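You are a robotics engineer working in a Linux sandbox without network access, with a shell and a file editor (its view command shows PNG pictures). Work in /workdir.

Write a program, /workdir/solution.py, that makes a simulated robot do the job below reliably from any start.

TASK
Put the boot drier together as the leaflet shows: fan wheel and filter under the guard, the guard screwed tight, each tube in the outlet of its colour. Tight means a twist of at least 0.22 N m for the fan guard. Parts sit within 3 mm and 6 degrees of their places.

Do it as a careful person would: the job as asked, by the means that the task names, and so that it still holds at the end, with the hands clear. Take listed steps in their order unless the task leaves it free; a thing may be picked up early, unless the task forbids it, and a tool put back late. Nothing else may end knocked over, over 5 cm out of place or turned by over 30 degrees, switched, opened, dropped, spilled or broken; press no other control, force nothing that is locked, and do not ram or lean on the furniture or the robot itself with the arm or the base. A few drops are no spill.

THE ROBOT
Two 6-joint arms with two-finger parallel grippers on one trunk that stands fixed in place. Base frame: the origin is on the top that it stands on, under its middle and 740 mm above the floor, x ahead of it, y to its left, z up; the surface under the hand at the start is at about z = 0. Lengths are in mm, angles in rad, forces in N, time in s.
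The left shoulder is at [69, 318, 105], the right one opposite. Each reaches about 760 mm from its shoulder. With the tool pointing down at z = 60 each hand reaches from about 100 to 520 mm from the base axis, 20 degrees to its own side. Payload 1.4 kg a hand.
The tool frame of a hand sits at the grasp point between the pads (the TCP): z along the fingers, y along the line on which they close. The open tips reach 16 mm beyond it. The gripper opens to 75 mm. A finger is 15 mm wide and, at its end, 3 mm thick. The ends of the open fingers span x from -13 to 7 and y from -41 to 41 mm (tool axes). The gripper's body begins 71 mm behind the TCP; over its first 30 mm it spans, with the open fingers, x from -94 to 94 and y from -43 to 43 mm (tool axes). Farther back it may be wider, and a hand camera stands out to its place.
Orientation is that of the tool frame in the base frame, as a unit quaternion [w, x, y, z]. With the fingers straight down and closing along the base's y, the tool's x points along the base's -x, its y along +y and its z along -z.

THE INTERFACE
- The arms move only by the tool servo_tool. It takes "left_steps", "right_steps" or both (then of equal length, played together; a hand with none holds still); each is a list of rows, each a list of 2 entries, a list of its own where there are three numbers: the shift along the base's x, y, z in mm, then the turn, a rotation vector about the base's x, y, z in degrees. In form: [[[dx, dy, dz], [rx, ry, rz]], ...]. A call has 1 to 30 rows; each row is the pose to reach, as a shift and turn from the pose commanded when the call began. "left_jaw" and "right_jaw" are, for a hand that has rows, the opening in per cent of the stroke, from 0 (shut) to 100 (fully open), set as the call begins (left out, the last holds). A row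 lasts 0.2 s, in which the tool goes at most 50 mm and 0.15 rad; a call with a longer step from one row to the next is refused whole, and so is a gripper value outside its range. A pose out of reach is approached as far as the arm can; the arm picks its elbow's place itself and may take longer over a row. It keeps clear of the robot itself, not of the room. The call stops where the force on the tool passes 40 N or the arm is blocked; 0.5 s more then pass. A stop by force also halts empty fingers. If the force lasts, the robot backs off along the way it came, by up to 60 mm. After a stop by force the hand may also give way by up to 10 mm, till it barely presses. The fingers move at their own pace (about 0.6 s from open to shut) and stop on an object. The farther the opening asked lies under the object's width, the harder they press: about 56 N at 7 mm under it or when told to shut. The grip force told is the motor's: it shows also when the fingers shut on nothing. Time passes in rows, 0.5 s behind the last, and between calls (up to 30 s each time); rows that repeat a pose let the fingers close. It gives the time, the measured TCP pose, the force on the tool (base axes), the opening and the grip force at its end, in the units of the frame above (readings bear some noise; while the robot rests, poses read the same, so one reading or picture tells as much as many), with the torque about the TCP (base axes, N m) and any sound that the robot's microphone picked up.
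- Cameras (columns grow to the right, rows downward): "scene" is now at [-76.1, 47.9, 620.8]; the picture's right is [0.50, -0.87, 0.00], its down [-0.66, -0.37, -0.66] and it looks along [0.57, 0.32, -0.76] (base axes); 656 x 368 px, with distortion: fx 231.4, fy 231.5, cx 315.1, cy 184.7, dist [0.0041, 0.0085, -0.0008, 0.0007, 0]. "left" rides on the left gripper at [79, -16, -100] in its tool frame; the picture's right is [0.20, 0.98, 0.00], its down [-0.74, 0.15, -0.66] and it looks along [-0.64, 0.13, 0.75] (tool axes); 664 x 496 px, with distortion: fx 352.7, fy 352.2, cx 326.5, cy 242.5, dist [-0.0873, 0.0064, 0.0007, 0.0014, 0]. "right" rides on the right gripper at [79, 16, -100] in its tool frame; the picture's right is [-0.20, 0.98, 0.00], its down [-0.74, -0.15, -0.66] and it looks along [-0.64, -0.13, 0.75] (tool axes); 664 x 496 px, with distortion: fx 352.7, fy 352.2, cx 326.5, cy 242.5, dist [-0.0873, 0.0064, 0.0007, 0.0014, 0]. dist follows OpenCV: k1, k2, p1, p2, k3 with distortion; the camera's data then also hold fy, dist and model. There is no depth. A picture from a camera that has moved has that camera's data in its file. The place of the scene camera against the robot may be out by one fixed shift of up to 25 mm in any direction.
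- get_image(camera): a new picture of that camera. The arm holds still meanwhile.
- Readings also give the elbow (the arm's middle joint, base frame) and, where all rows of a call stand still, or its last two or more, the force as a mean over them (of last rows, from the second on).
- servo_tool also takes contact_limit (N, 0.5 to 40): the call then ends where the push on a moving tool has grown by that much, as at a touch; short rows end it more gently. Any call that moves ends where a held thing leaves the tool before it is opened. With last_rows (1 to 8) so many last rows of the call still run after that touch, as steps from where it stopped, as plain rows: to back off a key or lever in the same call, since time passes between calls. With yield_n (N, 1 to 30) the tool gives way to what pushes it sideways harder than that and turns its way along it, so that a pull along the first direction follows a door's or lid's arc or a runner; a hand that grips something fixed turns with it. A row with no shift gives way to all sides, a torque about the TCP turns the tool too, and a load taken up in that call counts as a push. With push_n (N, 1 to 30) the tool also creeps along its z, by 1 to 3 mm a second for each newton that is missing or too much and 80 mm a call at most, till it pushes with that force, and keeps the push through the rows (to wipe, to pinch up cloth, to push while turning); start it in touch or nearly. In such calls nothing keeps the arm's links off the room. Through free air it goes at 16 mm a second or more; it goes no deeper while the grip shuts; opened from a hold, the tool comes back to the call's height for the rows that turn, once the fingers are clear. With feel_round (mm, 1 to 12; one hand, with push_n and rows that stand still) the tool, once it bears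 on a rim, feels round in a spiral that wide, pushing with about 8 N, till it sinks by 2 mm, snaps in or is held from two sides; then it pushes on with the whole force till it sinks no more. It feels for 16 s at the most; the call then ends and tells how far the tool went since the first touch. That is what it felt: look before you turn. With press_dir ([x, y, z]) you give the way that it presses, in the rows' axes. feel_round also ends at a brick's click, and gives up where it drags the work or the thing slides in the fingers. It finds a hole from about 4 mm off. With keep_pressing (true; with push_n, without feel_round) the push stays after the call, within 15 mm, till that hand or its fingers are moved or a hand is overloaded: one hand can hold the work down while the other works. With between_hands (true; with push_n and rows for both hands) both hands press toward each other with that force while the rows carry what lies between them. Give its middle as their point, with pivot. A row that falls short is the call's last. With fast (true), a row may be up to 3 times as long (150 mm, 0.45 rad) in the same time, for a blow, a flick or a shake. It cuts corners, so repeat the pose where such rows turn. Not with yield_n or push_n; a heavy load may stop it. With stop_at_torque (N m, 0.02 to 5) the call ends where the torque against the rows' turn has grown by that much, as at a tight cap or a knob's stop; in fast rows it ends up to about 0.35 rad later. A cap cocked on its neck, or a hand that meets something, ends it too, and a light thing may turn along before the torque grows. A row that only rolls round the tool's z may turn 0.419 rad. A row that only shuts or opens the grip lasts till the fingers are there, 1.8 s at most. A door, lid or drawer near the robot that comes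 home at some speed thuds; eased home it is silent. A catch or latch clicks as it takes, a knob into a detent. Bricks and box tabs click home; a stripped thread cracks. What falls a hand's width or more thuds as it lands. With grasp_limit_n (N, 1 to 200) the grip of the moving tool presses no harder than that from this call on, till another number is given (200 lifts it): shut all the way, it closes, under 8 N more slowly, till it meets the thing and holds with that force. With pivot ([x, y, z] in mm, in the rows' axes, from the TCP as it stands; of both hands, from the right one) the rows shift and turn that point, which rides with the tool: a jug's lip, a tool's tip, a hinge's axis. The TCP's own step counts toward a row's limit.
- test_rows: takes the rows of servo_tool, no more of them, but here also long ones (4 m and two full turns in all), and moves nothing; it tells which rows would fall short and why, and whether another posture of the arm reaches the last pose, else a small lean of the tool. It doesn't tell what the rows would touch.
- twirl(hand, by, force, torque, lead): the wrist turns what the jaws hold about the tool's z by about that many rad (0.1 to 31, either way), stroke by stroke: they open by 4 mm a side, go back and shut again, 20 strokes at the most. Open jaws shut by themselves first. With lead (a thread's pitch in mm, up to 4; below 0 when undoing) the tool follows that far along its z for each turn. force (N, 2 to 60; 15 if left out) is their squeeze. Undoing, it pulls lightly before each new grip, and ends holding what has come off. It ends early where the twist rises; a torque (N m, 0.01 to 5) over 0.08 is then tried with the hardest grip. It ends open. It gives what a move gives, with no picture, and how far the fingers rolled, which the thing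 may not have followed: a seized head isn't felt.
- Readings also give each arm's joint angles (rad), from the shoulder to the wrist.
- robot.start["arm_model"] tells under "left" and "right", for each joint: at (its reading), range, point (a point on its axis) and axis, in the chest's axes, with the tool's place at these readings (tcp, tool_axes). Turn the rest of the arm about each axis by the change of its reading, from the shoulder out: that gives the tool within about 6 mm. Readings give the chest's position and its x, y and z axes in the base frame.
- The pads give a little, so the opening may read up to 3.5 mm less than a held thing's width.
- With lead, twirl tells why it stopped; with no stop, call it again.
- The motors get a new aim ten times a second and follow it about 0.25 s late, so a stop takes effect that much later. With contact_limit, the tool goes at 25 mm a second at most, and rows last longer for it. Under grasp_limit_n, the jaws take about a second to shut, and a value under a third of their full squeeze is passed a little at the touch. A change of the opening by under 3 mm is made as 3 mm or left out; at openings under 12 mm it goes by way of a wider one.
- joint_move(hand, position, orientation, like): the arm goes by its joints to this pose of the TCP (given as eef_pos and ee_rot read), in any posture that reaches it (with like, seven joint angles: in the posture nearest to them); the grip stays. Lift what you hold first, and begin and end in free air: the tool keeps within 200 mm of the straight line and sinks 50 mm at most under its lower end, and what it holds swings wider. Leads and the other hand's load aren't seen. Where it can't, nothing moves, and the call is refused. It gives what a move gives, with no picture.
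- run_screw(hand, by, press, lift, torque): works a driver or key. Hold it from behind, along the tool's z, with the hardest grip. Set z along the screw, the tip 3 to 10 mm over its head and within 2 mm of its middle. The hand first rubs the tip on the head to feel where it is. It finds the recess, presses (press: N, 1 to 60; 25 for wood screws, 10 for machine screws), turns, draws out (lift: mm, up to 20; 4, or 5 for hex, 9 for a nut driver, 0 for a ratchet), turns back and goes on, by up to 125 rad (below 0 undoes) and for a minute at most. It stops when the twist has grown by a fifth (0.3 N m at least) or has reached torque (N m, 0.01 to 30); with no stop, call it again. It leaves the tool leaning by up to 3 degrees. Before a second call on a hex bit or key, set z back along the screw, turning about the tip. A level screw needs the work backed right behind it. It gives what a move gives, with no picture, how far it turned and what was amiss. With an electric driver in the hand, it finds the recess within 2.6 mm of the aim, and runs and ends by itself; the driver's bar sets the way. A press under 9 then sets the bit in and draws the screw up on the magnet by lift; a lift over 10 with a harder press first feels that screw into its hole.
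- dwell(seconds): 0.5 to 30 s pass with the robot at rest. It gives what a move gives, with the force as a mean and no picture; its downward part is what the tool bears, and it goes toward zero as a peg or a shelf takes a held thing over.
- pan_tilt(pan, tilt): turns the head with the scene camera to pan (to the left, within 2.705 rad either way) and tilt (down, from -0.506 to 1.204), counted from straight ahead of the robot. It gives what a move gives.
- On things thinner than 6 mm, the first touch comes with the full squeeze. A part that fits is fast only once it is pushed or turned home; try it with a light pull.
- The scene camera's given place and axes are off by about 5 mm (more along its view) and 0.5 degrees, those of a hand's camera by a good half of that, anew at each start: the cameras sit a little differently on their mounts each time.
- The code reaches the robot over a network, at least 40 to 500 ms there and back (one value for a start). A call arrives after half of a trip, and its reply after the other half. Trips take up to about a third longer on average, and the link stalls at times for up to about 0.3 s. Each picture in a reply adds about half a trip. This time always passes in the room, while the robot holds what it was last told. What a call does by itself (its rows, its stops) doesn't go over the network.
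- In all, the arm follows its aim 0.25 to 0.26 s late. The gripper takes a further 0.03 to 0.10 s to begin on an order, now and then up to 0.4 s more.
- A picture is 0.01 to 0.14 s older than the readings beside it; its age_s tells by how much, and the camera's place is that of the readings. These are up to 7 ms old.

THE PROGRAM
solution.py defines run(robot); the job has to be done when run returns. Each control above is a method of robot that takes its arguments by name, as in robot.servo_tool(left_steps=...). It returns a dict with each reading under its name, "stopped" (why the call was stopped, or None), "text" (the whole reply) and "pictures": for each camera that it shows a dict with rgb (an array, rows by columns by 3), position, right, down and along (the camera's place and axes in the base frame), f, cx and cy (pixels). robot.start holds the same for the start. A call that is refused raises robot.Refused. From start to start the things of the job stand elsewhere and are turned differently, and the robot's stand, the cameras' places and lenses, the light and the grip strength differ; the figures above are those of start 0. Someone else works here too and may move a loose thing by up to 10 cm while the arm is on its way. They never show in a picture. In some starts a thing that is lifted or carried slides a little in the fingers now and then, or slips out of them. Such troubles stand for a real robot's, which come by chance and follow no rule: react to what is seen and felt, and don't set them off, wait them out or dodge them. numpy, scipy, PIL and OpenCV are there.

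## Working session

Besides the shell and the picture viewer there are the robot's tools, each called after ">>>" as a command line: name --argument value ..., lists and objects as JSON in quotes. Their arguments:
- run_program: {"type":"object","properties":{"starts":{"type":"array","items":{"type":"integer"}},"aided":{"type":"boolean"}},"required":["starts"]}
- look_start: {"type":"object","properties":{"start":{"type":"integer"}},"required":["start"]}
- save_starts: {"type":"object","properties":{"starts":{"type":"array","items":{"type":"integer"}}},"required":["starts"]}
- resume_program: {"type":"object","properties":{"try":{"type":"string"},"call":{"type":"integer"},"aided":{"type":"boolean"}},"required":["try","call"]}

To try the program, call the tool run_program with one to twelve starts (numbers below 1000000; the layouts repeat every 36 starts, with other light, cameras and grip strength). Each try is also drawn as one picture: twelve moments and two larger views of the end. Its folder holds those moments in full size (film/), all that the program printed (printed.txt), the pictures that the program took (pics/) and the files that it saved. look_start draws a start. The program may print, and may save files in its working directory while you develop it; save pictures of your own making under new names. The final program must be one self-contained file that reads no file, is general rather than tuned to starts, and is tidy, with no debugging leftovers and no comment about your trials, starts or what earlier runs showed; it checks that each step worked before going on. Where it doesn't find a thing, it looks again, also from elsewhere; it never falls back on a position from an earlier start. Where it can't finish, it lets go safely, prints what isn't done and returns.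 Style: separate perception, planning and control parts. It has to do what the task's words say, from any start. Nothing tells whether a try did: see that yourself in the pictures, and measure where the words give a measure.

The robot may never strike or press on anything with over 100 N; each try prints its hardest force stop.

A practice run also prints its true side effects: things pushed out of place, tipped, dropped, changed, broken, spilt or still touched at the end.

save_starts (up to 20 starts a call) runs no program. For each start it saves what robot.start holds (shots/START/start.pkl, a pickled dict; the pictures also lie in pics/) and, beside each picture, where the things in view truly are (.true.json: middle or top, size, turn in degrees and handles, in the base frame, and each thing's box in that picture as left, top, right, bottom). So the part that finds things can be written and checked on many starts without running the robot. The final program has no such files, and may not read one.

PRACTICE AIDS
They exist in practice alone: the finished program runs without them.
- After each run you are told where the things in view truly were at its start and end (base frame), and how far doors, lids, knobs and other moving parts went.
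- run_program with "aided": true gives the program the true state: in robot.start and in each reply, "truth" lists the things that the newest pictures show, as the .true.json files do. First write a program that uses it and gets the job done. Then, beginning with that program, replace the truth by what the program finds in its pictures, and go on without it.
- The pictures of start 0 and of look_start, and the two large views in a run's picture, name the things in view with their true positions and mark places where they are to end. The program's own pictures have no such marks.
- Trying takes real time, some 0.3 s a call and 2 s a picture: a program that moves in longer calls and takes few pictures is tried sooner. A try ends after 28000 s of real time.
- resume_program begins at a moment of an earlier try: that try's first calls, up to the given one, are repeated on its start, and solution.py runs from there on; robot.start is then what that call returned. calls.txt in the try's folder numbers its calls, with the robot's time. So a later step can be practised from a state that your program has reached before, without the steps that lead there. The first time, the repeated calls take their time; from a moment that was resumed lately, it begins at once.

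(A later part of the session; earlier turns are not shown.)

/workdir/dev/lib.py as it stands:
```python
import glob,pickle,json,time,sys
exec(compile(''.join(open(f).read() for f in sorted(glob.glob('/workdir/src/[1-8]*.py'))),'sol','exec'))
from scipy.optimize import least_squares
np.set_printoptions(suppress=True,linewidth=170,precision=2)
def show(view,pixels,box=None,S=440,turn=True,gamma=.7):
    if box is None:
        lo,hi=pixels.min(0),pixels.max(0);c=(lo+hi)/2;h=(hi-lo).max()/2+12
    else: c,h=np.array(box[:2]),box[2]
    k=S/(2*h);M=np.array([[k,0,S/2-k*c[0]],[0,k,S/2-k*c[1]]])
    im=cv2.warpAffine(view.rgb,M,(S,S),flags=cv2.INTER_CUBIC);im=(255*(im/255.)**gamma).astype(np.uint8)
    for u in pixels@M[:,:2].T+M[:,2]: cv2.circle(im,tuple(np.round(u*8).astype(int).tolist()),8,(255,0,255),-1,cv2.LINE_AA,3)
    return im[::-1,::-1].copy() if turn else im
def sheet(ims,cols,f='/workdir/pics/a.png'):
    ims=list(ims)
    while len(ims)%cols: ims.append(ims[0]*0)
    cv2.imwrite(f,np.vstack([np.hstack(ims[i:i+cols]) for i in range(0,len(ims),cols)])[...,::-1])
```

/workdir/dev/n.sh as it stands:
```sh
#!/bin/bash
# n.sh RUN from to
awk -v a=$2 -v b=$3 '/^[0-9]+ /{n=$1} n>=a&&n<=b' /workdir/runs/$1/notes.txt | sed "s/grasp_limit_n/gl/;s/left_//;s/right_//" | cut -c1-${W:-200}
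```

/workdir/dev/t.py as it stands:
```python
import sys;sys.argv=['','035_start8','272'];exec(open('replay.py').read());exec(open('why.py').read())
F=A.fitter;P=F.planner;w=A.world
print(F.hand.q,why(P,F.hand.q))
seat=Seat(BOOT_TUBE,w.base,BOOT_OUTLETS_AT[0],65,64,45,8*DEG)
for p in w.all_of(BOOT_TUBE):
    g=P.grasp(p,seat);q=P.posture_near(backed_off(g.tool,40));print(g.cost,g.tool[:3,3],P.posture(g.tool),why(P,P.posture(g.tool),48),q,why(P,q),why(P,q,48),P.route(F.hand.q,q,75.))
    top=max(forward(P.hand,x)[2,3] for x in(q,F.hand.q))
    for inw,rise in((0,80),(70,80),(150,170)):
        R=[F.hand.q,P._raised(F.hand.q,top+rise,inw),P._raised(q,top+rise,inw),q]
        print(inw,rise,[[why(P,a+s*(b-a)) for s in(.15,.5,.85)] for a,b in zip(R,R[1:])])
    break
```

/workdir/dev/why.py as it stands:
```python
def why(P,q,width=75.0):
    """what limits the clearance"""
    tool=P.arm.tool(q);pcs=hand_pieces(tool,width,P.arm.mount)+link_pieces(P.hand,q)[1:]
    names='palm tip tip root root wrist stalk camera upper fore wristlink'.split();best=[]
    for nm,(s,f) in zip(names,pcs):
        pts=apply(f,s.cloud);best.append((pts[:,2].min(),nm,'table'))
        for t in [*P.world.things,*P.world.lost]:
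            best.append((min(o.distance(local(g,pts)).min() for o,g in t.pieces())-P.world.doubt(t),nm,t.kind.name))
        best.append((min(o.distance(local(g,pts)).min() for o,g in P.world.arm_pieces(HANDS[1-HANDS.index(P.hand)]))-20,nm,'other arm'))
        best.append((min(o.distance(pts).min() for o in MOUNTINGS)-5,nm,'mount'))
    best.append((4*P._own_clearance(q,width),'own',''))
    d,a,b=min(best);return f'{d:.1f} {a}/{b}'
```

```bash
cd /workdir/dev; sed -i 's/for p in w.all_of(BOOT_TUBE):/for p in w.all_of(BOOT_TUBE)[1:]:/; 1a np.set_printoptions(precision=2)' t.py; python t.py; cd ..; dev/n.sh 035_start18 350 392 | cut -c1-170; dev/n.sh 035_start25 336 346 | cut -c1-170
```

```text
calls 273 mishaps {'arm finds no free way': 1}
[-0.58  0.31  1.38  1.35  0.01  0.06] 21.2 tip/glove tube
1.0450767131975833 [746.79 346.21  76.68] [ 0.    1.    0.91  0.11 -0.27 -0.05] 9.4 tip/boot tube [-0.01  0.84  1.09  0.09 -0.28 -0.06] 4.5 stalk/glove tube 4.5 stalk/glove tube None
0 80 [['28.2 tip/glove tube', '52.4 tip/glove tube', '53.4 upper/mount'], ['52.8 upper/mount', '52.1 upper/mount', '51.7 upper/mount'], ['39.5 camera/glove tube', '11.5 camera/glove tube', '0.8 stalk/glove tube']]
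70 80 [['30.2 tip/glove tube', '55.6 upper/mount', '56.9 upper/mount'], ['56.4 upper/mount', '54.2 upper/mount', '52.6 upper/mount'], ['42.4 camera/glove tube', '9.3 camera/glove tube', '-0.7 stalk/glove tube']]
150 170 [['42.5 tip/glove tube', '56.2 upper/mount', '58.1 upper/mount'], ['58.3 upper/mount', '56.9 upper/mount', '55.6 upper/mount'], ['53.8 upper/mount', '51.9 upper/mount', '3.9 stalk/glove tube']]
350 pic left
    cam [ 0.1 -0.1  0.5] [ 0.1  0.1 -0. ] blba:1.9 botu:1.6 glno:1.7
  placed [0.4 0.5 0.4] 0.49 T[-2.6 -2.3  0.6] 0
== glove nozzle cost 1.62 tilt 15.00 h 42.76
351 servo 25r [-389.5  -98.1  -77.5] {'jaw': 66.67} t 703.50 p [124.0, 208.1, 87.4] F [0.3, -1.1, 1.5] Tz 0.05 w 50.20 g 0.00 
353 pic left
    cam [ 0.1  0.  -0.6] [-0.3  0.3 -0. ] glno:1.6[0.9 1.4 0. ] bono:1.7[0.8 1.3 0. ] bono:1.6[ 0.9  1.3 -0.1]
354 servo 1r [  1.3  -0.4 -11.2]  t 707.00 p [124.1, 207.1, 76.1] F [0.5, 0.1, 1.5] Tz 0.00 w 50.20 g 0.10 
355 servo 2r [ -0.7  -4.7 -27.6] {'contact_limit': 20} t 708.10 p [123.8, 207.1, 75.2] F [0.6, 0.4, 1.1] Tz -0.02 w 50.20 g 0.10 left hand out of reach, approached as far
357 pic left
    cam [ 0.3  0.2 -0.2] [-0.  0.  0.] glno:1.6 bono:1.6
358 servo 2r [  0.   -4.  -26.4]  t 711.50 p [123.7, 207.1, 75.1] F [0.9, 0.5, 0.5] Tz -0.03 w 50.20 g 0.10 left hand out of reach, approached as far as the arm can: row 
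359 servo 6r [ -0.   -2.8 -18.5]  t 712.70 p [123.7, 207.1, 75.1] F [0.9, 0.7, 0.5] Tz 0.01 w 50.20 g 0.10 left hand out of reach, approached as far as the arm can: row 1
360 servo 6r [ -0.   -2.8 -18.5]  t 713.80 p [123.7, 207.1, 75.1] F [0.6, 0.7, 0.3] Tz 0.00 w 50.20 g 0.00 left hand out of reach, approached as far as the arm can: row 1
361 servo 6r [ -0.   -2.8 -18.5]  t 714.80 p [123.7, 207.2, 75.1] F [-0.3, -0.2, 1.0] Tz -0.01 w 50.20 g 0.10 left hand out of reach, approached as far as the arm can: ro
362 servo 6r [ -0.   -2.9 -18.5]  t 715.90 p [123.7, 207.2, 75.0] F [-0.5, 0.3, 0.6] Tz 0.01 w 50.20 g 0.10 left hand out of reach, approached as far as the arm can: row 
363 servo 6r [ -0.   -2.9 -18.4]  t 717.00 p [123.7, 207.2, 75.0] F [0.5, 0.5, 0.7] Tz -0.01 w 50.20 g 0.10 left hand out of reach, approached as far as the arm can: row 
!! MISHAP the arm stops short of the glove nozzle
364 servo 1r [0. 0. 0.]  t 718.10 p [123.7, 207.2, 75.0] F [-0.4, 0.6, 0.5] Tz 0.00 w 50.20 g 0.10 
365 servo 1r [0. 0. 0.] {'jaw': 80.27} t 719.40 p [123.7, 207.3, 75.0] F [0.1, -0.6, -0.2] Tz 0.01 w 60.30 g 0.10 
366 servo 5r [ 0.3  0.3 25. ]  t 721.30 p [124.3, 207.4, 98.4] F [-1.5, 0.3, -2.5] Tz -0.01 w 60.30 g 0.10 
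== glove nozzle cost 1.67 tilt 20.00 h 42.58
367 servo 25r [105.9 190.  159. ] {'jaw': 66.67} t 733.50 p [229.9, 397.1, 257.4] F [0.7, -0.7, 1.1] Tz -0.04 w 50.20 g 0.00 
368 servo 25r [-284.   106.3  185.2] {'jaw': 66.67} t 739.30 p [-55.0, 503.8, 442.8] F [0.5, 0.9, -2.1] Tz 0.06 w 50.20 g 0.00 
369 servo 25r [ 52.1 -13.  -23.7] {'jaw': 66.67} t 745.30 p [-2.5, 492.7, 419.7] F [-0.9, -0.4, -2.4] Tz -0.03 w 50.20 g 0.00 
370 servo_tool REFUSED row 7 steps farther than a row can; nothing moved
!! MISHAP a move was refused: row 7 steps farther than a row can; nothing moved
371 servo 1r [-0.4  1.9 -0.8]  t 746.90 p [-2.7, 492.4, 419.2] F [-0.5, -0.7, 0.4] Tz -0.01 w 50.20 g 0.10 
372 servo 1r [0. 0. 0.] {'jaw': 80.27} t 748.00 p [-1.9, 492.7, 418.0] F [-1.0, 0.2, 1.5] Tz 0.03 w 60.30 g 0.20 
== glove nozzle cost 1.67 tilt 20.00 h 42.58
373 servo 21r [ 122.6 -296.2 -330.1] {'jaw': 66.67} t 759.70 p [121.7, 196.9, 89.8] F [1.8, -0.6, 1.2] Tz -0.09 w 50.20 g 0.00 
375 pic left
    cam [0.3 0.2 0.5] [-0.   0.3  0.1] glno:1.7 bono:1.7 gltu:1.7[ 2.3 -0.7  0. ]
376 servo 1r [  1.6  -0.2 -12.1]  t 763.20 p [122.2, 195.3, 77.9] F [-0.9, -0.5, 0.8] Tz 0.02 w 50.20 g 0.00 
377 servo 2r [  4.5   2.7 -27.5] {'contact_limit': 20} t 765.10 p [126.2, 196.3, 53.2] F [-0.5, -0.6, 1.4] Tz 0.02 w 50.20 g 0.00 
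379 pic left
    cam [-0.4  0.3  0. ] [-0.   0.  -0.1] glno:1.7 bono:1.7 gltu:1.8
380 servo 1r [ 0.3 -0.1  0. ]  t 768.60 p [126.6, 196.0, 52.4] F [-0.4, -0.5, 0.9] Tz 0.02 w 50.20 g 0.10 
381 servo 3r [ 0.4  2.2 -1.7]  t 770.10 p [126.8, 196.8, 51.8] F [-0.7, -1.1, 1.4] Tz 0.02 w 50.20 g 0.10 
382 servo 3r [ 0.2  1.6 -1.3]  t 771.60 p [126.8, 196.9, 51.8] F [-0.6, -1.0, 1.2] Tz 0.04 w 50.20 g 0.10 
383 servo 3r [ 0.2  1.6 -1.3]  t 773.10 p [126.8, 196.9, 51.8] F [-0.3, -1.8, 1.5] Tz 0.04 w 50.20 g 0.00 
384 servo 3r [ 0.2  1.6 -1.3]  t 774.60 p [126.8, 197.0, 51.7] F [0.8, -0.7, 0.6] Tz 0.04 w 50.20 g 0.10 
385 servo 1r [0. 0. 0.] {'gl': 40, 'jaw': 0.0} t 776.60 p [126.9, 198.3, 51.3] F [-0.9, 0.1, 0.5] Tz -0.01 w 30.60 g 38.40 
386 servo 6r [-1.  -7.5 30.9]  t 778.60 p [126.4, 192.7, 79.6] F [0.7, 1.5, -1.5] Tz -0.01 w 30.60 g 37.90 
388 pic left
    slack 1 [0.94, 0.98]
    held True [ 0.5  0.7 -0.2] [-0.9 -0.2  1.9]
    cam [ 0.5 -0.3  0.3] [-0.1 -0.   0.1] bono:1.7 chpo:0.6 gltu:1.7
389 servo 21r [225.6 -70.   84.8]  t 786.50 p [351.3, 122.3, 165.2] F [0.6, -0.9, 0.5] Tz 0.03 w 30.60 g 37.70 
391 pic left
    slack 1 [0.85, 0.79]
    slack 4 [0.89, 0.79]
    slack 10 [0.89, 0.79]
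    held True [0.2 0.  0.1] [0.1 0.4 0.1]
    cam [ 0.6 -0.9  0.8] [-0.   0.   0.1] blba:2.0 fagu:1.4 gltu:1.7[-1.3  1.4  0. ] botu:1.7 botu:1.6
392 servo 1r [-1.4  4.  -7.1]  t 790.60 p [349.9, 126.5, 157.9] F [4.5, -3.6, 3.0] Tz 0.08 w 30.60 g 38.40 
336 pic right
    slack 1 [0.83, 0.94]
    slack 4 [0.81, 0.93]
    slack 10 [0.81, 0.93]
    held True [-0.4 -0.2 -0.1] [ 0.2 -0.4 -0.1]
    cam [0. 0. 0.] [0. 0. 0.] 
337 servo 25r [ 266.1 -369.8   33.2]  t 614.50 p [471.9, -241.8, 135.7] F [2.7, -0.1, 1.7] Tz -0.01 w 27.90 g 33.30 
339 pic right
    slack 1 [0.49, 0.79]
    slack 4 [0.56, 0.9]
    slack 10 [0.59, 0.92]
    held True [10.4  0.1  0.7] [-0.7  9.2 -1.6]
    cam [-0.1  1.   0.3] [-0.1  0.2  0.1] blba:1.9 glno:1.5 glno:1.4 chpo:1.7 gltu:1.6[-0.5 -1.4 -0.1]
340 servo 4r [-1.8 -2.5 -0.9]  t 618.50 p [469.7, -243.8, 134.7] F [-3.1, 0.8, -2.0] Tz -0.07 w 27.90 g 33.20 
342 pic right
    slack 1 [0.53, 0.84]
    slack 4 [0.55, 0.84]
    slack 10 [0.37, 0.9]
    held False [0. 0. 0.] [0. 0. 0.]
    cam [ 0.3  0.3 -0. ] [-0.1  0.1  0.1] blba:1.8 glno:1.6 glno:1.3 chpo:1.7 gltu:1.6
  entry 8.00 [ 0.8  0.  -0.6] 21.88
343 servo 22r [ -0.7  -0.3 -16.5]  t 626.00 p [469.7, -243.1, 133.5] F [-2.7, -0.8, 3.3] Tz 0.00 w 27.90 g 33.60 
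  sw 18.69
344 servo 30r [0. 0. 0.]  t 632.90 p [469.8, -243.4, 133.5] F [-1.6, -0.2, 5.1] Tz -0.03 w 27.90 g 33.30 
  STIRRED 18.73 T[-6.8  1.4 18.2] 8
!! MISHAP the boot tube stays on the rim
345 servo 3r [ 0.5  1.3 13.5]  t 634.30 p [469.7, -242.8, 134.1] F [0.2, 0.2, 0.8] Tz 0.03 w 27.90 g 33.90 
346 servo 5r [-0.3  0.4 25.5]  t 636.00 p [468.8, -242.9, 159.1] F [-1.1, -0.7, -0.9] Tz -0.03 w 27.90 g 33.90 
```

```bash
cd /workdir/dev; python replay.py 035_start25 336 339 342; grep -m1 "^358" ../runs/035_start18/notes.txt | cut -c100-; cd ..; dev/n.sh 035_start18 393 408 | grep -v slack | cut -c1-150; dev/n.sh 035_start25 347 375 | grep -v "servo\|cam" | cut -c1-100
```

```text
calls 343 mishaps {'air filter is not where it was': 1}
0 g 0.10 left hand out of reach, approached as far as the arm can: row 1 (row 1: the arm would meet the robot's body; short by 13.0 mm and 0.0 rad)
393 servo 3r [ 1.   3.  -2.2]  t 792.20 p [351.0, 129.6, 155.9] F [0.6, -1.5, 0.5] Tz 0.02 w 30.60 g 38.30 
  entry 8.00 [ 0.9  0.  -0.5] 21.13
394 servo 22r [-2.3 -1.7 -7.5]  t 797.50 p [350.0, 126.4, 154.8] F [0.2, 0.1, 1.9] Tz 0.00 w 30.60 g 38.80 
  sw 16.08
395 servo 30r [0. 0. 0.]  t 804.50 p [351.1, 123.9, 154.3] F [-0.2, 0.3, 2.0] Tz 0.02 w 30.60 g 37.80 
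  STIRRED 15.67 T[-4.4 -7.3 15.3] 0
!! MISHAP the glove nozzle stays on the rim
396 servo 3r [ 1.6 -8.1  9.4]  t 806.00 p [350.7, 120.6, 157.6] F [-2.6, 1.0, -1.8] Tz -0.02 w 30.60 g 38.10 
397 servo 6r [-0.3 -3.1 28.4]  t 808.00 p [350.5, 116.9, 186.5] F [-0.5, 1.0, -1.6] Tz 0.01 w 30.60 g 37.80 
398 servo 5r [  0.1   9.9 -23.4]  t 810.00 p [350.4, 126.4, 162.7] F [1.9, -0.3, 1.7] Tz -0.04 w 30.60 g 38.50 
400 pic left
    held True [-0.1  0.  -0. ] [-0.  -0.3  0.1]
    cam [ 0.2 -0.   0.2] [-0.1  0.1  0.1] blba:2.0 fagu:1.6 chpo:1.7 chpo:1.8 gltu:1.7 botu:1.7 botu:1.6 glno:1.8
401 servo 1r [-0.4  1.4 -5.1]  t 814.40 p [349.9, 128.1, 158.3] F [2.7, -3.6, 3.3] Tz 0.04 w 30.60 g 38.30 
402 servo 3r [ 0.4  2.1 -2.1]  t 815.90 p [349.3, 128.2, 155.4] F [1.3, -0.2, -1.3] Tz -0.06 w 30.60 g 38.00 
403 servo 3r [ 0.8  2.  -0.1]  t 817.40 p [350.4, 130.1, 155.3] F [0.6, -1.6, 0.7] Tz 0.03 w 30.60 g 37.90 
  entry 8.00 [ 0.9 -0.  -0.5] 19.95
404 servo 22r [-2.8 -2.9 -7.9]  t 822.60 p [346.1, 128.1, 148.6] F [3.0, -1.7, 2.2] Tz -0.05 w 30.60 g 38.40 
  sw 9.01
405 servo 12r [ 1.4 -1.2 -8.5]  t 825.90 p [350.8, 128.5, 139.1] F [1.0, -0.9, -1.8] Tz 0.00 w 30.60 g 38.70 
  pr -0.04 T[-4.5 -3.2 -0. ] 0
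406 servo 1r [0. 0. 0.] {'jaw': 60.8} t 827.20 p [349.9, 128.2, 139.2] F [0.0, 0.0, -0.1] Tz 0.00 w 45.60 g 0.10 
407 servo 5r [-6.6 -0.2 31.7]  t 829.10 p [343.7, 127.5, 170.1] F [-0.9, 0.2, -1.8] Tz -0.03 w 45.60 g 0.00 
408 servo 5r [-12.3   7.2  17.8] {'jaw': 100.0} t 831.00 p [330.3, 134.4, 189.7] F [2.8, -0.4, 1.6] Tz -0.04 w 74.50 g 0.10 
354 pic right
== boot tube cost 0.05 tilt 20.00 h 68.76
357 pic right
361 pic right
367 pic right
    slack 1 [0.89, 0.8]
    slack 4 [0.89, 0.8]
    slack 10 [0.89, 0.8]
    held True [-0.2  0.1 -0.3] [ 0.1 -0.2  0.1]
370 pic right
    slack 1 [0.88, 0.9]
    slack 4 [0.88, 0.9]
    slack 10 [0.88, 0.9]
    held True [-0.1 -0.   0.1] [-0. -0. -0.]
  entry 8.00 [-0.   1.  -0.1] 25.46
  sw 10.99
  pr 0.47 T[-0.4  2.2  0.2] 0
```

View /workdir/pics/a.png

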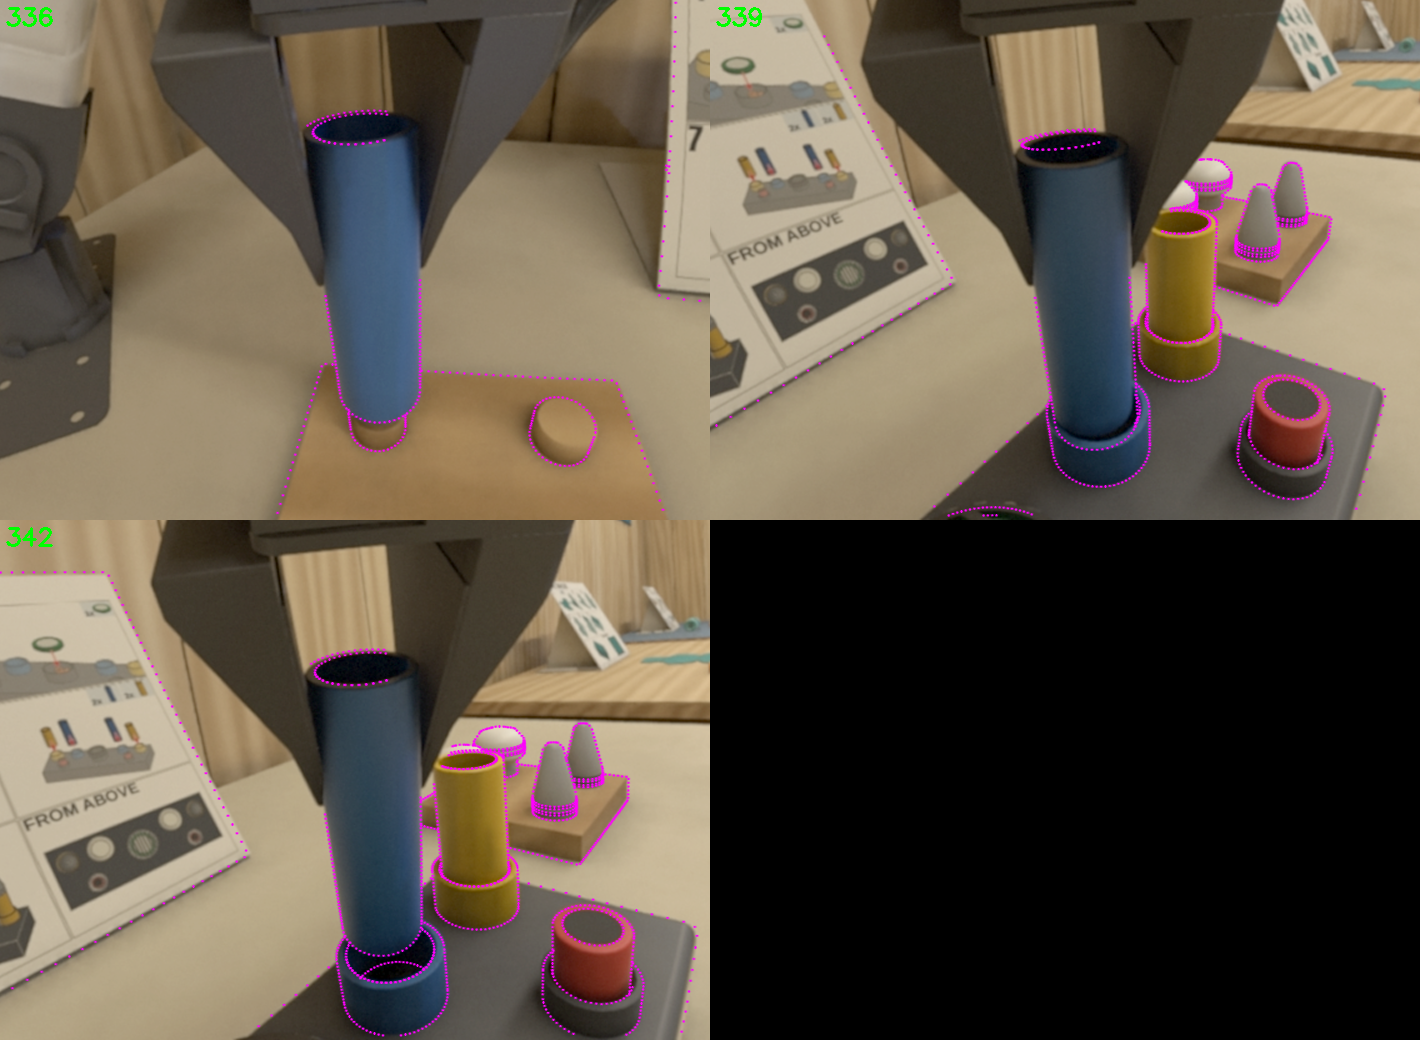

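```bash
cd /workdir; wc -l src/*; cat src/50_plan.py
```

```text
   162 src/10_geometry.py
   181 src/20_solids.py
   139 src/25_things.py
   109 src/27_body.py
   196 src/30_view.py
   117 src/33_search.py
   276 src/35_track.py
   303 src/40_world.py
   374 src/50_plan.py
   133 src/60_control.py
   511 src/70_job.py
  2501 total
# ======================================================================================
# Planning
# ======================================================================================


class Seat:
    """Where a part belongs on its host.

    free, mouth and home are heights of the part's foot: clear of the host, where it can get
    stuck on a rim, and once it is in. cant is the lean with which it finds the mouth best
    (below 0 for a part that goes over the rim), and play how far the host gives way sideways.
    """

    def __init__(self, kind, host, at, free, mouth, home, cant, play=0.0):
        self.kind, self.host, self.at = kind, host, at
        self.part, self.misses, self.wound = None, 0, 0.0
        self.free, self.mouth, self.home, self.cant, self.play = free, mouth, home, cant, play

    def frame(self, height):
        return self.host.frame @ pose(at=(*self.at, height))

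    def offset(self, point):
        """Where a point is from the foot's home."""
        return local(self.frame(self.home), point)

    def holds(self, part):
        """Whether the part is in the seat; a guard may still be up on its thread."""
        offset, slack = self.offset(part.foot), 4.5 if part.kind is GUARD else 3.0
        return length(offset[:2]) < 2.5 and offset[2] < slack and lean(part.frame) < 4.5 * DEG


class Grasp:
    """How a part is taken; in_part is the tool's pose in the part's frame."""

    def __init__(self, part, in_part, width, cost):
        self.part, self.in_part, self.width, self.cost = part, in_part, width, cost

    @property
    def tool(self):
        return self.part.frame @ self.in_part


class Entry:
    """How a load goes into its seat.

    It lands canted and short of the middle, with its low edge in the mouth, and is drawn along
    way, so that the rim centres it. Then it is set upright.
    """

    HOVER = 9.0

    def __init__(self, seat, load, rotation, way, cant):
        self.seat, self.load, self.rotation, self.way, self.cant = seat, load, rotation, way, cant
        self.lead = -4.5 if cant else 0.0

    def tool(self, along, height, canted):
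        frame = self.seat.frame(height)
        axis = unit(frame[:3, 2] + np.tan(self.cant * canted) * self.way)
        return self.load.tool_for(frame[:3, 3] + along * self.way, axis, self.rotation)

    def above(self, gap):
        return self.tool(self.lead, self.seat.free + gap, 1)

    def sweep(self):
        """The rows from above the seat into its mouth, as (tool pose, force)."""
        free, mouth, play, side = self.seat.free, self.seat.mouth, self.seat.play, bool(self.cant)
        return self._rows((self.lead, free + 4, 1, 0, 0), [
            (3 + int(free - mouth) // 3, (self.lead, mouth, 1, 0, 2.0)),
            (7, (play, mouth, 1, side, 2.0)),
            (4, (play, mouth, 1, 3 * side, 2.0)),
            (5, (play, mouth - 2, 0, 2 * side, 2.5)),
            (3, (0, mouth - 3, 0, 0, 3))])

    def press(self, height, force):
        """The rows that press the load home from a height and ease off again."""
        home = self.seat.home
        return self._rows((0, height, 0, 0, 3), [
            (1 + int(abs(height - home)) // 3, (0, home, 0, 0, 3)), (3, (0, home, 0, 0, force)),
            (2, (0, home, 0, 0, force)), (3, (0, home, 0, 0, 1))])

    def _rows(self, start, legs):
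        """A state holds along, height, canted, and the force along the way and downward."""
        states = [start]
        for count, state in legs:
            states += list(np.linspace(states[-1], state, count + 1)[1:])
        return [(self.tool(along, height, canted), ahead * self.way - down * UP)
                for along, height, canted, ahead, down in states[1:]]


def hold_at(height, tilt, depth):
    """The tool's pose in a part's frame that takes it at a height, depth beyond the TCP."""
    return pose(tool_rotation(0, tilt * DEG), UP * height) @ pose(at=-depth * UP)


def opening_for(width):
    return min(width + 18.0, 75.0)


def backed_off(tool, by):
    return shifted(tool, by * unit(UP - 2 * tool[:3, 2]))


def free_lift(part):
    """How far a part has to rise to come free."""
    return 24.0 if part.carrier else 15.0


class Planner:
    """Postures, routes and grasps for one arm that keep clear of all that is known.

    spots are places on the table to put things down; troubles are postures that led to a mishap.
    """

    JOINT_MARGIN, BULK_MARGIN, ROUTE_CLEARANCE = 0.05, 3.0, 14.0
    LEAST_ELBOW, STEADY_ELBOW, EASY_ELBOW = 0.45, 0.65, 0.9

    def __init__(self, world, hand):
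        self.world, self.hand, self.arm = world, hand, world.arms[hand]
        self.spots, self.troubles = [], []

    def allowed(self, q):
        return q is not None and q[2] > self.LEAST_ELBOW and self._room(q).min() > self.JOINT_MARGIN

    def _room(self, q):
        """How far each joint is from its limits, both as it reads and as it truly is."""
        low, high = np.sort([q, q + self.arm.offsets], axis=0)
        return np.minimum(low - JOINT_LOW, JOINT_HIGH - high)

    def posture(self, tool):
        """The joint readings for a true tool pose, or None if the arm cannot take it."""
        q = self.arm.joints(tool)
        return q if self.allowed(q) else None

    def posture_near(self, tool):
        """Like posture, but with the hand leant about its TCP as far as the arm needs that."""
        across = compass(bearing(self.hand, tool[:3, 3]) - np.pi / 2)
        best, limit = None, np.inf
        for degrees in sorted(range(-21, 70, 3), key=abs):
            if abs(degrees) >= limit:
                break
            q = self.posture(nudged(tool, np.r_[0, 0, 0, degrees * DEG * across]))
            cost = np.inf if q is None else abs(degrees) + 100 * max(self.STEADY_ELBOW - q[2], 0)
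            if cost < limit:
                best, limit = q, cost
        return best

    def strain(self, q):
        """How awkward a posture is."""
        if not self.allowed(q):
            return np.inf
        return (0.3 * abs(q[5]) + 0.3 * abs(q[4]) + 3 * np.maximum(0.25 - self._room(q), 0).sum()
                + 20 * max(self.EASY_ELBOW - q[2], 0) ** 2 + 20 * max(self.STEADY_ELBOW - q[2], 0)
                + 3 * max(-0.4 - q[1], 0)
                + sum(max(1 - 3 * length(q - bad), 0) for bad in self.troubles))

    def clearance(self, q, width, load=None, ignoring=()):
        """The least distance of the arm and its load from the room, up to 30 mm."""
        tool = self.arm.tool(q)
        pieces = hand_pieces(tool, width, self.arm.mount) + link_pieces(self.hand, q)[1:]
        clouds = [apply(frame, solid.cloud) for solid, frame in pieces]
        margins = [0.0 if solid in FINGERTIPS else self.BULK_MARGIN for solid, _ in pieces]
        if load:
            clouds.append(apply(tool @ load.in_tool, load.thing.kind.skin[::3]))
            margins.append(0.0)
        points, margins = np.vstack(clouds), np.repeat(margins, [len(cloud) for cloud in clouds])
        least = min(30.0, (points[:, 2] - margins).min(), 4 * self._own_clearance(q, width))
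        solids, frames, doubts = zip(*self._obstacles(ignoring))
        middles = np.array([apply(frame, solid.middle) for solid, frame in zip(solids, frames)])
        gaps = cdist(middles, points) - np.array([[s.extent + d] for s, d in zip(solids, doubts)])
        for k in np.flatnonzero(gaps.min(1) < least + self.BULK_MARGIN):
            near = gaps[k] < 30 + self.BULK_MARGIN
            distances = solids[k].distance(local(frames[k], points[near]))
            least = min(least, (distances - margins[near]).min() - doubts[k])
        return least

    def _own_clearance(self, q, width):
        """How far the hand is from where the robot would halt it in front of the arm's own foot."""
        pieces = hand_pieces(forward(self.hand, q), width, self.arm.told_mount)
        clouds = [apply(frame, solid.cloud) for solid, frame in pieces]
        margins = np.repeat([2.0 if solid is CAMERA_BODY else 12.0 for solid, _ in pieces],
                            [len(cloud) for cloud in clouds])
        own = link_pieces(self.hand, q)[:2] + [(PLATES[self.hand], pose())]
        return min((solid.distance(local(frame, np.vstack(clouds))) - margins).min()
                   for solid, frame in own)

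    def _obstacles(self, ignoring):
        world, other = self.world, HANDS[1 - HANDS.index(self.hand)]
        for thing in [*world.things, *world.lost]:
            if thing not in ignoring:
                yield from ((solid, frame, world.doubt(thing)) for solid, frame in thing.pieces())
        yield from ((solid, frame, 20.0) for solid, frame in world.arm_pieces(other))
        yield from ((solid, pose(), 5.0) for solid in MOUNTINGS)

    def route(self, start, goal, width):
        """Postures that lead from start to goal, rising as far as needed, or None."""
        ends = [(forward(self.hand, q)[:3, 3], self.clearance(q, width, self.world.load))
                for q in (start, goal)]
        top = max(end[2] for end, _ in ends)
        routes = [[start, goal]] + [
            [start, *(self._raised(q, top + rise, inward) for q in (start, goal)), goal]
            for inward in (0, 70, 150) for rise in (0, 25, 50, 80, 120, 170, 230)]
        for wanted in (self.ROUTE_CLEARANCE, 5.0):
            for route in routes:
                if all(self._passable(a, b, width, ends, wanted) for a, b in zip(route, route[1:])):
                    return route
        return None

    def _raised(self, q, height, inward):
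        tool = forward(self.hand, q)
        for pull in range(inward, inward + 200, 10):
            shift = UP * (height - tool[2, 3]) - pull * compass(q[0])
            raised = solve_joints(self.hand, shifted(tool, shift))
            if raised is not None and raised[2] > min(q[2] - 0.02, self.EASY_ELBOW):
                raised[1] = max(raised[1], min(q[1], -0.4))
                return raised.clip(JOINT_LOW + self.JOINT_MARGIN, JOINT_HIGH - self.JOINT_MARGIN)
        return q

    def _passable(self, a, b, width, ends, wanted):
        """Whether a leg keeps the wanted clearance, or near the route's ends what those have."""
        for share in spread(travel(self.hand, a, b), 12.0):
            q = a + share * (b - a)
            tcp = forward(self.hand, q)[:3, 3]
            needed = min(wanted, *(have - 1.5 + 0.12 * length(tcp - end) for end, have in ends))
            if self.clearance(q, width, self.world.load) < needed:
                return False
        return True

    def viewpoint(self, point, distance, swing, tilt, clearance):
        """A posture near the wished one from which the hand camera sees a point."""
        eye = self.arm.mount[:3, 3]
        options = itertools.product((0, 30, 60, 100, 150), range(-100, 101, 20),
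                                    range(-20, 51, 10), (0, 28), (0, -45, 45))
        for farther, more_swing, more_tilt, lower, aside in sorted(
                options, key=lambda option: np.abs(option) @ (0.5, 1, 1, 1.5, 1.2)):
            sight = unit(np.array([14.0 + lower, aside, 18]) - eye)
            rot = tool_rotation(bearing(self.hand, point) + swing + more_swing * DEG,
                                tilt + more_tilt * DEG)
            q = self.posture(pose(rot, point - rot @ (eye + sight * (distance + farther))))
            if (q is not None and q[1] > -0.45 and q[2] > 0.8
                    and self.clearance(q, 75.0, self.world.load) >= clearance):
                return q
        return None

    def grasp(self, part, seat):
        """The easiest way to take the part to the seat, or None."""
        kind, home, best = part.kind, seat.frame(seat.home), None
        holds = [(0.3 * rank + abs(tilt - 20) / 60, width, hold_at(height, tilt, depth))
                 for rank, (height, width, depth) in enumerate(kind.grips)
                 for tilt in range(kind.tilts[0], kind.tilts[1] + 1, 5)]
        for cost, width, hold in sorted(holds, key=lambda entry: entry[0]):
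            limit = (best.cost if best else 50) - cost
            pick_cost, pick = self.easiest_spin(
                part.frame, hold, free_lift(part), opening_for(width), limit, [part])
            if pick is not None:
                place_cost, place = self.easiest_spin(
                    home, hold, seat.free + 12 - seat.home, width + 5, limit - pick_cost, [part])
                if place is not None:
                    total = cost + pick_cost + place_cost
                    best = Grasp(part, inverse(part.frame) @ pick, width, total)
        return best

    def regrasp(self, part, seat):
        """For a part that lies badly: a grasp, and a better frame on the table to bring it to."""
        width, grasps = 2 * part.kind.radius, []
        for tilt, depth in itertools.product(range(-180, 180, 10), (6, 10.5)):
            cost, tool = self.easiest_spin(part.frame, hold_at(part.kind.waist, tilt, depth),
                                           free_lift(part), opening_for(width), 50, [part])
            if tool is not None:
                grasps.append(Grasp(part, inverse(part.frame) @ tool, width, cost + depth / 5))
        grasps.sort(key=lambda grasp: grasp.cost)
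        for frame in self.resting_places(part) if grasps else ():
            if lean(frame) < lean(part.frame) - 0.5 or self.grasp(Thing(part.kind, frame), seat):
                for grasp in grasps:
                    if self.set_down(Load(part, inverse(grasp.in_part), width), frame) is not None:
                        return grasp, frame
        return None, None

    def entry(self, seat, load):
        """The easiest way to put the load into the seat, or None."""
        _, tool = self.easiest_spin(seat.frame(seat.home), inverse(load.in_tool),
                                    seat.free + 4 - seat.home, load.width + 5, 50, least=-3.0)
        if tool is None:
            return None
        ahead = unit(np.cross(tool[:3, 1], UP))
        best, limit = None, np.inf
        ways = zip(np.roll((0, 180, 90, 270), -seat.misses), (0, 0.15, 0.5, 0.5))
        for share, (turn, cost) in itertools.product((1, 0.5, 0), ways):
            entry = Entry(seat, load, tool[:3, :3], rot_z(turn * DEG) @ ahead, seat.cant * share)
            ends = entry.above(entry.HOVER), entry.tool(seat.play + 3, seat.mouth - 3, 1)
            postures = [self.arm.joints(end) for end in ends]
            cost += 1.5 * (1 - share) + max(map(self.strain, postures))
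            if cost < limit:
                cost += 0.4 * max(6 - self.clearance(postures[1], load.width), 0)
                if cost < limit:
                    best, limit = entry, cost
        return best

    def resting_places(self, part):
        """The frames in which the part can be left free on the table, the most upright first.

        A flat part may also be left leaning, since it then falls upright.
        """
        kind, others = part.kind, self.world.pieces([part])
        rests = kind.rests + (kind.props if kind.height < kind.radius else [])

        def room(spot):
            return min(solid.distance(local(frame, spot + 5 * UP)) for solid, frame in others)

        free = sorted((spot for spot in self.spots if room(spot) > kind.extent + 12), key=room)
        for rest, spot in itertools.product(sorted(rests, key=lean), free[::-1]):
            for frame in turned(rest, range(0, 360, 30 if lying(rest) else 360)):
                yield shifted(frame, level(spot - Thing(kind, frame).middle))

    def set_down(self, load, frame):
        """The tool pose that sets the load down at a frame, or None."""
        return self.easiest_spin(frame, inverse(load.in_tool), 20, load.width + 10, 50,
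                                 [load.thing], -3.0 if self.world.load else 0.0)[1]

    def turning_range(self, frame, hold):
        """How far a hold can be spun about a frame's z axis, back and ahead, with open fingers."""
        for least in (3.0, -1.0):
            ends = []
            for step in (-8 * DEG, 8 * DEG):
                angle = 0.0
                while abs(angle) < 2.2:
                    q = self.posture(frame @ pose(rot_z(angle + step)) @ hold)
                    if q is None or self._room(q)[5] < 0.12 or self.clearance(q, 75.0) < least:
                        break
                    angle += step
                ends.append(angle)
            if ends[1] - ends[0] > 0.5:
                return ends
        return [-0.25, 0.25]

    def easiest_spin(self, frame, hold, rise, width, limit, ignoring=(), least=-0.5):
        """The cheapest tool pose that holds a round part at frame and can rise: (cost, pose)."""
        options = []
        for spin in range(0, 360, 10):
            tool = frame @ pose(rot_z(spin * DEG)) @ hold
            nearer = shifted(tool, -25 * compass(bearing(self.hand, tool[:3, 3])))
            rough = solve_joints(self.hand, nearer)
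            if (rough is not None and self._room(rough).min() > -0.1
                    and 0.3 * abs(rough[5]) < limit + 0.05):
                low, high = (self.arm.joints(shifted(tool, UP * up)) for up in (0, rise))
                options.append((max(self.strain(low), self.strain(high)), tool, low))
        best = None
        for cost, tool, q in sorted(options, key=lambda option: option[0]):
            if cost >= limit:
                break
            clearance = self.clearance(q, width, ignoring=ignoring)
            cost += 0.15 * max(8 - clearance, 0)
            if clearance > least and cost < limit and self._blinded(tool, ignoring):
                cost += 1
            if clearance > least and cost < limit:
                limit, best = cost, tool
        return limit, best

    def _blinded(self, tool, ignoring):
        """Whether a thing stands between the hand camera and the fingertips."""
        pieces = self.world.pieces(ignoring)
        return not unhidden(tool[None, :3, 3], (tool @ self.arm.mount)[:3, 3], pieces)[0]


def travel(hand, a, b):
    """About how far the hand's farthest-swinging point goes between two postures.

    A nearly straight elbow counts for more, since its haste would read as a force on the tool.
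    """
    tools = [forward(hand, a + share * (b - a)) for share in np.linspace(0, 1, 4)]
    steps = [difference(*pair) for pair in zip(tools, tools[1:])]
    return max(sum(max(length(step[:3]), 250 * length(step[3:])) for step in steps),
               200 * abs(b[2] - a[2]) / min(a[2], b[2], 1) ** 3)
```

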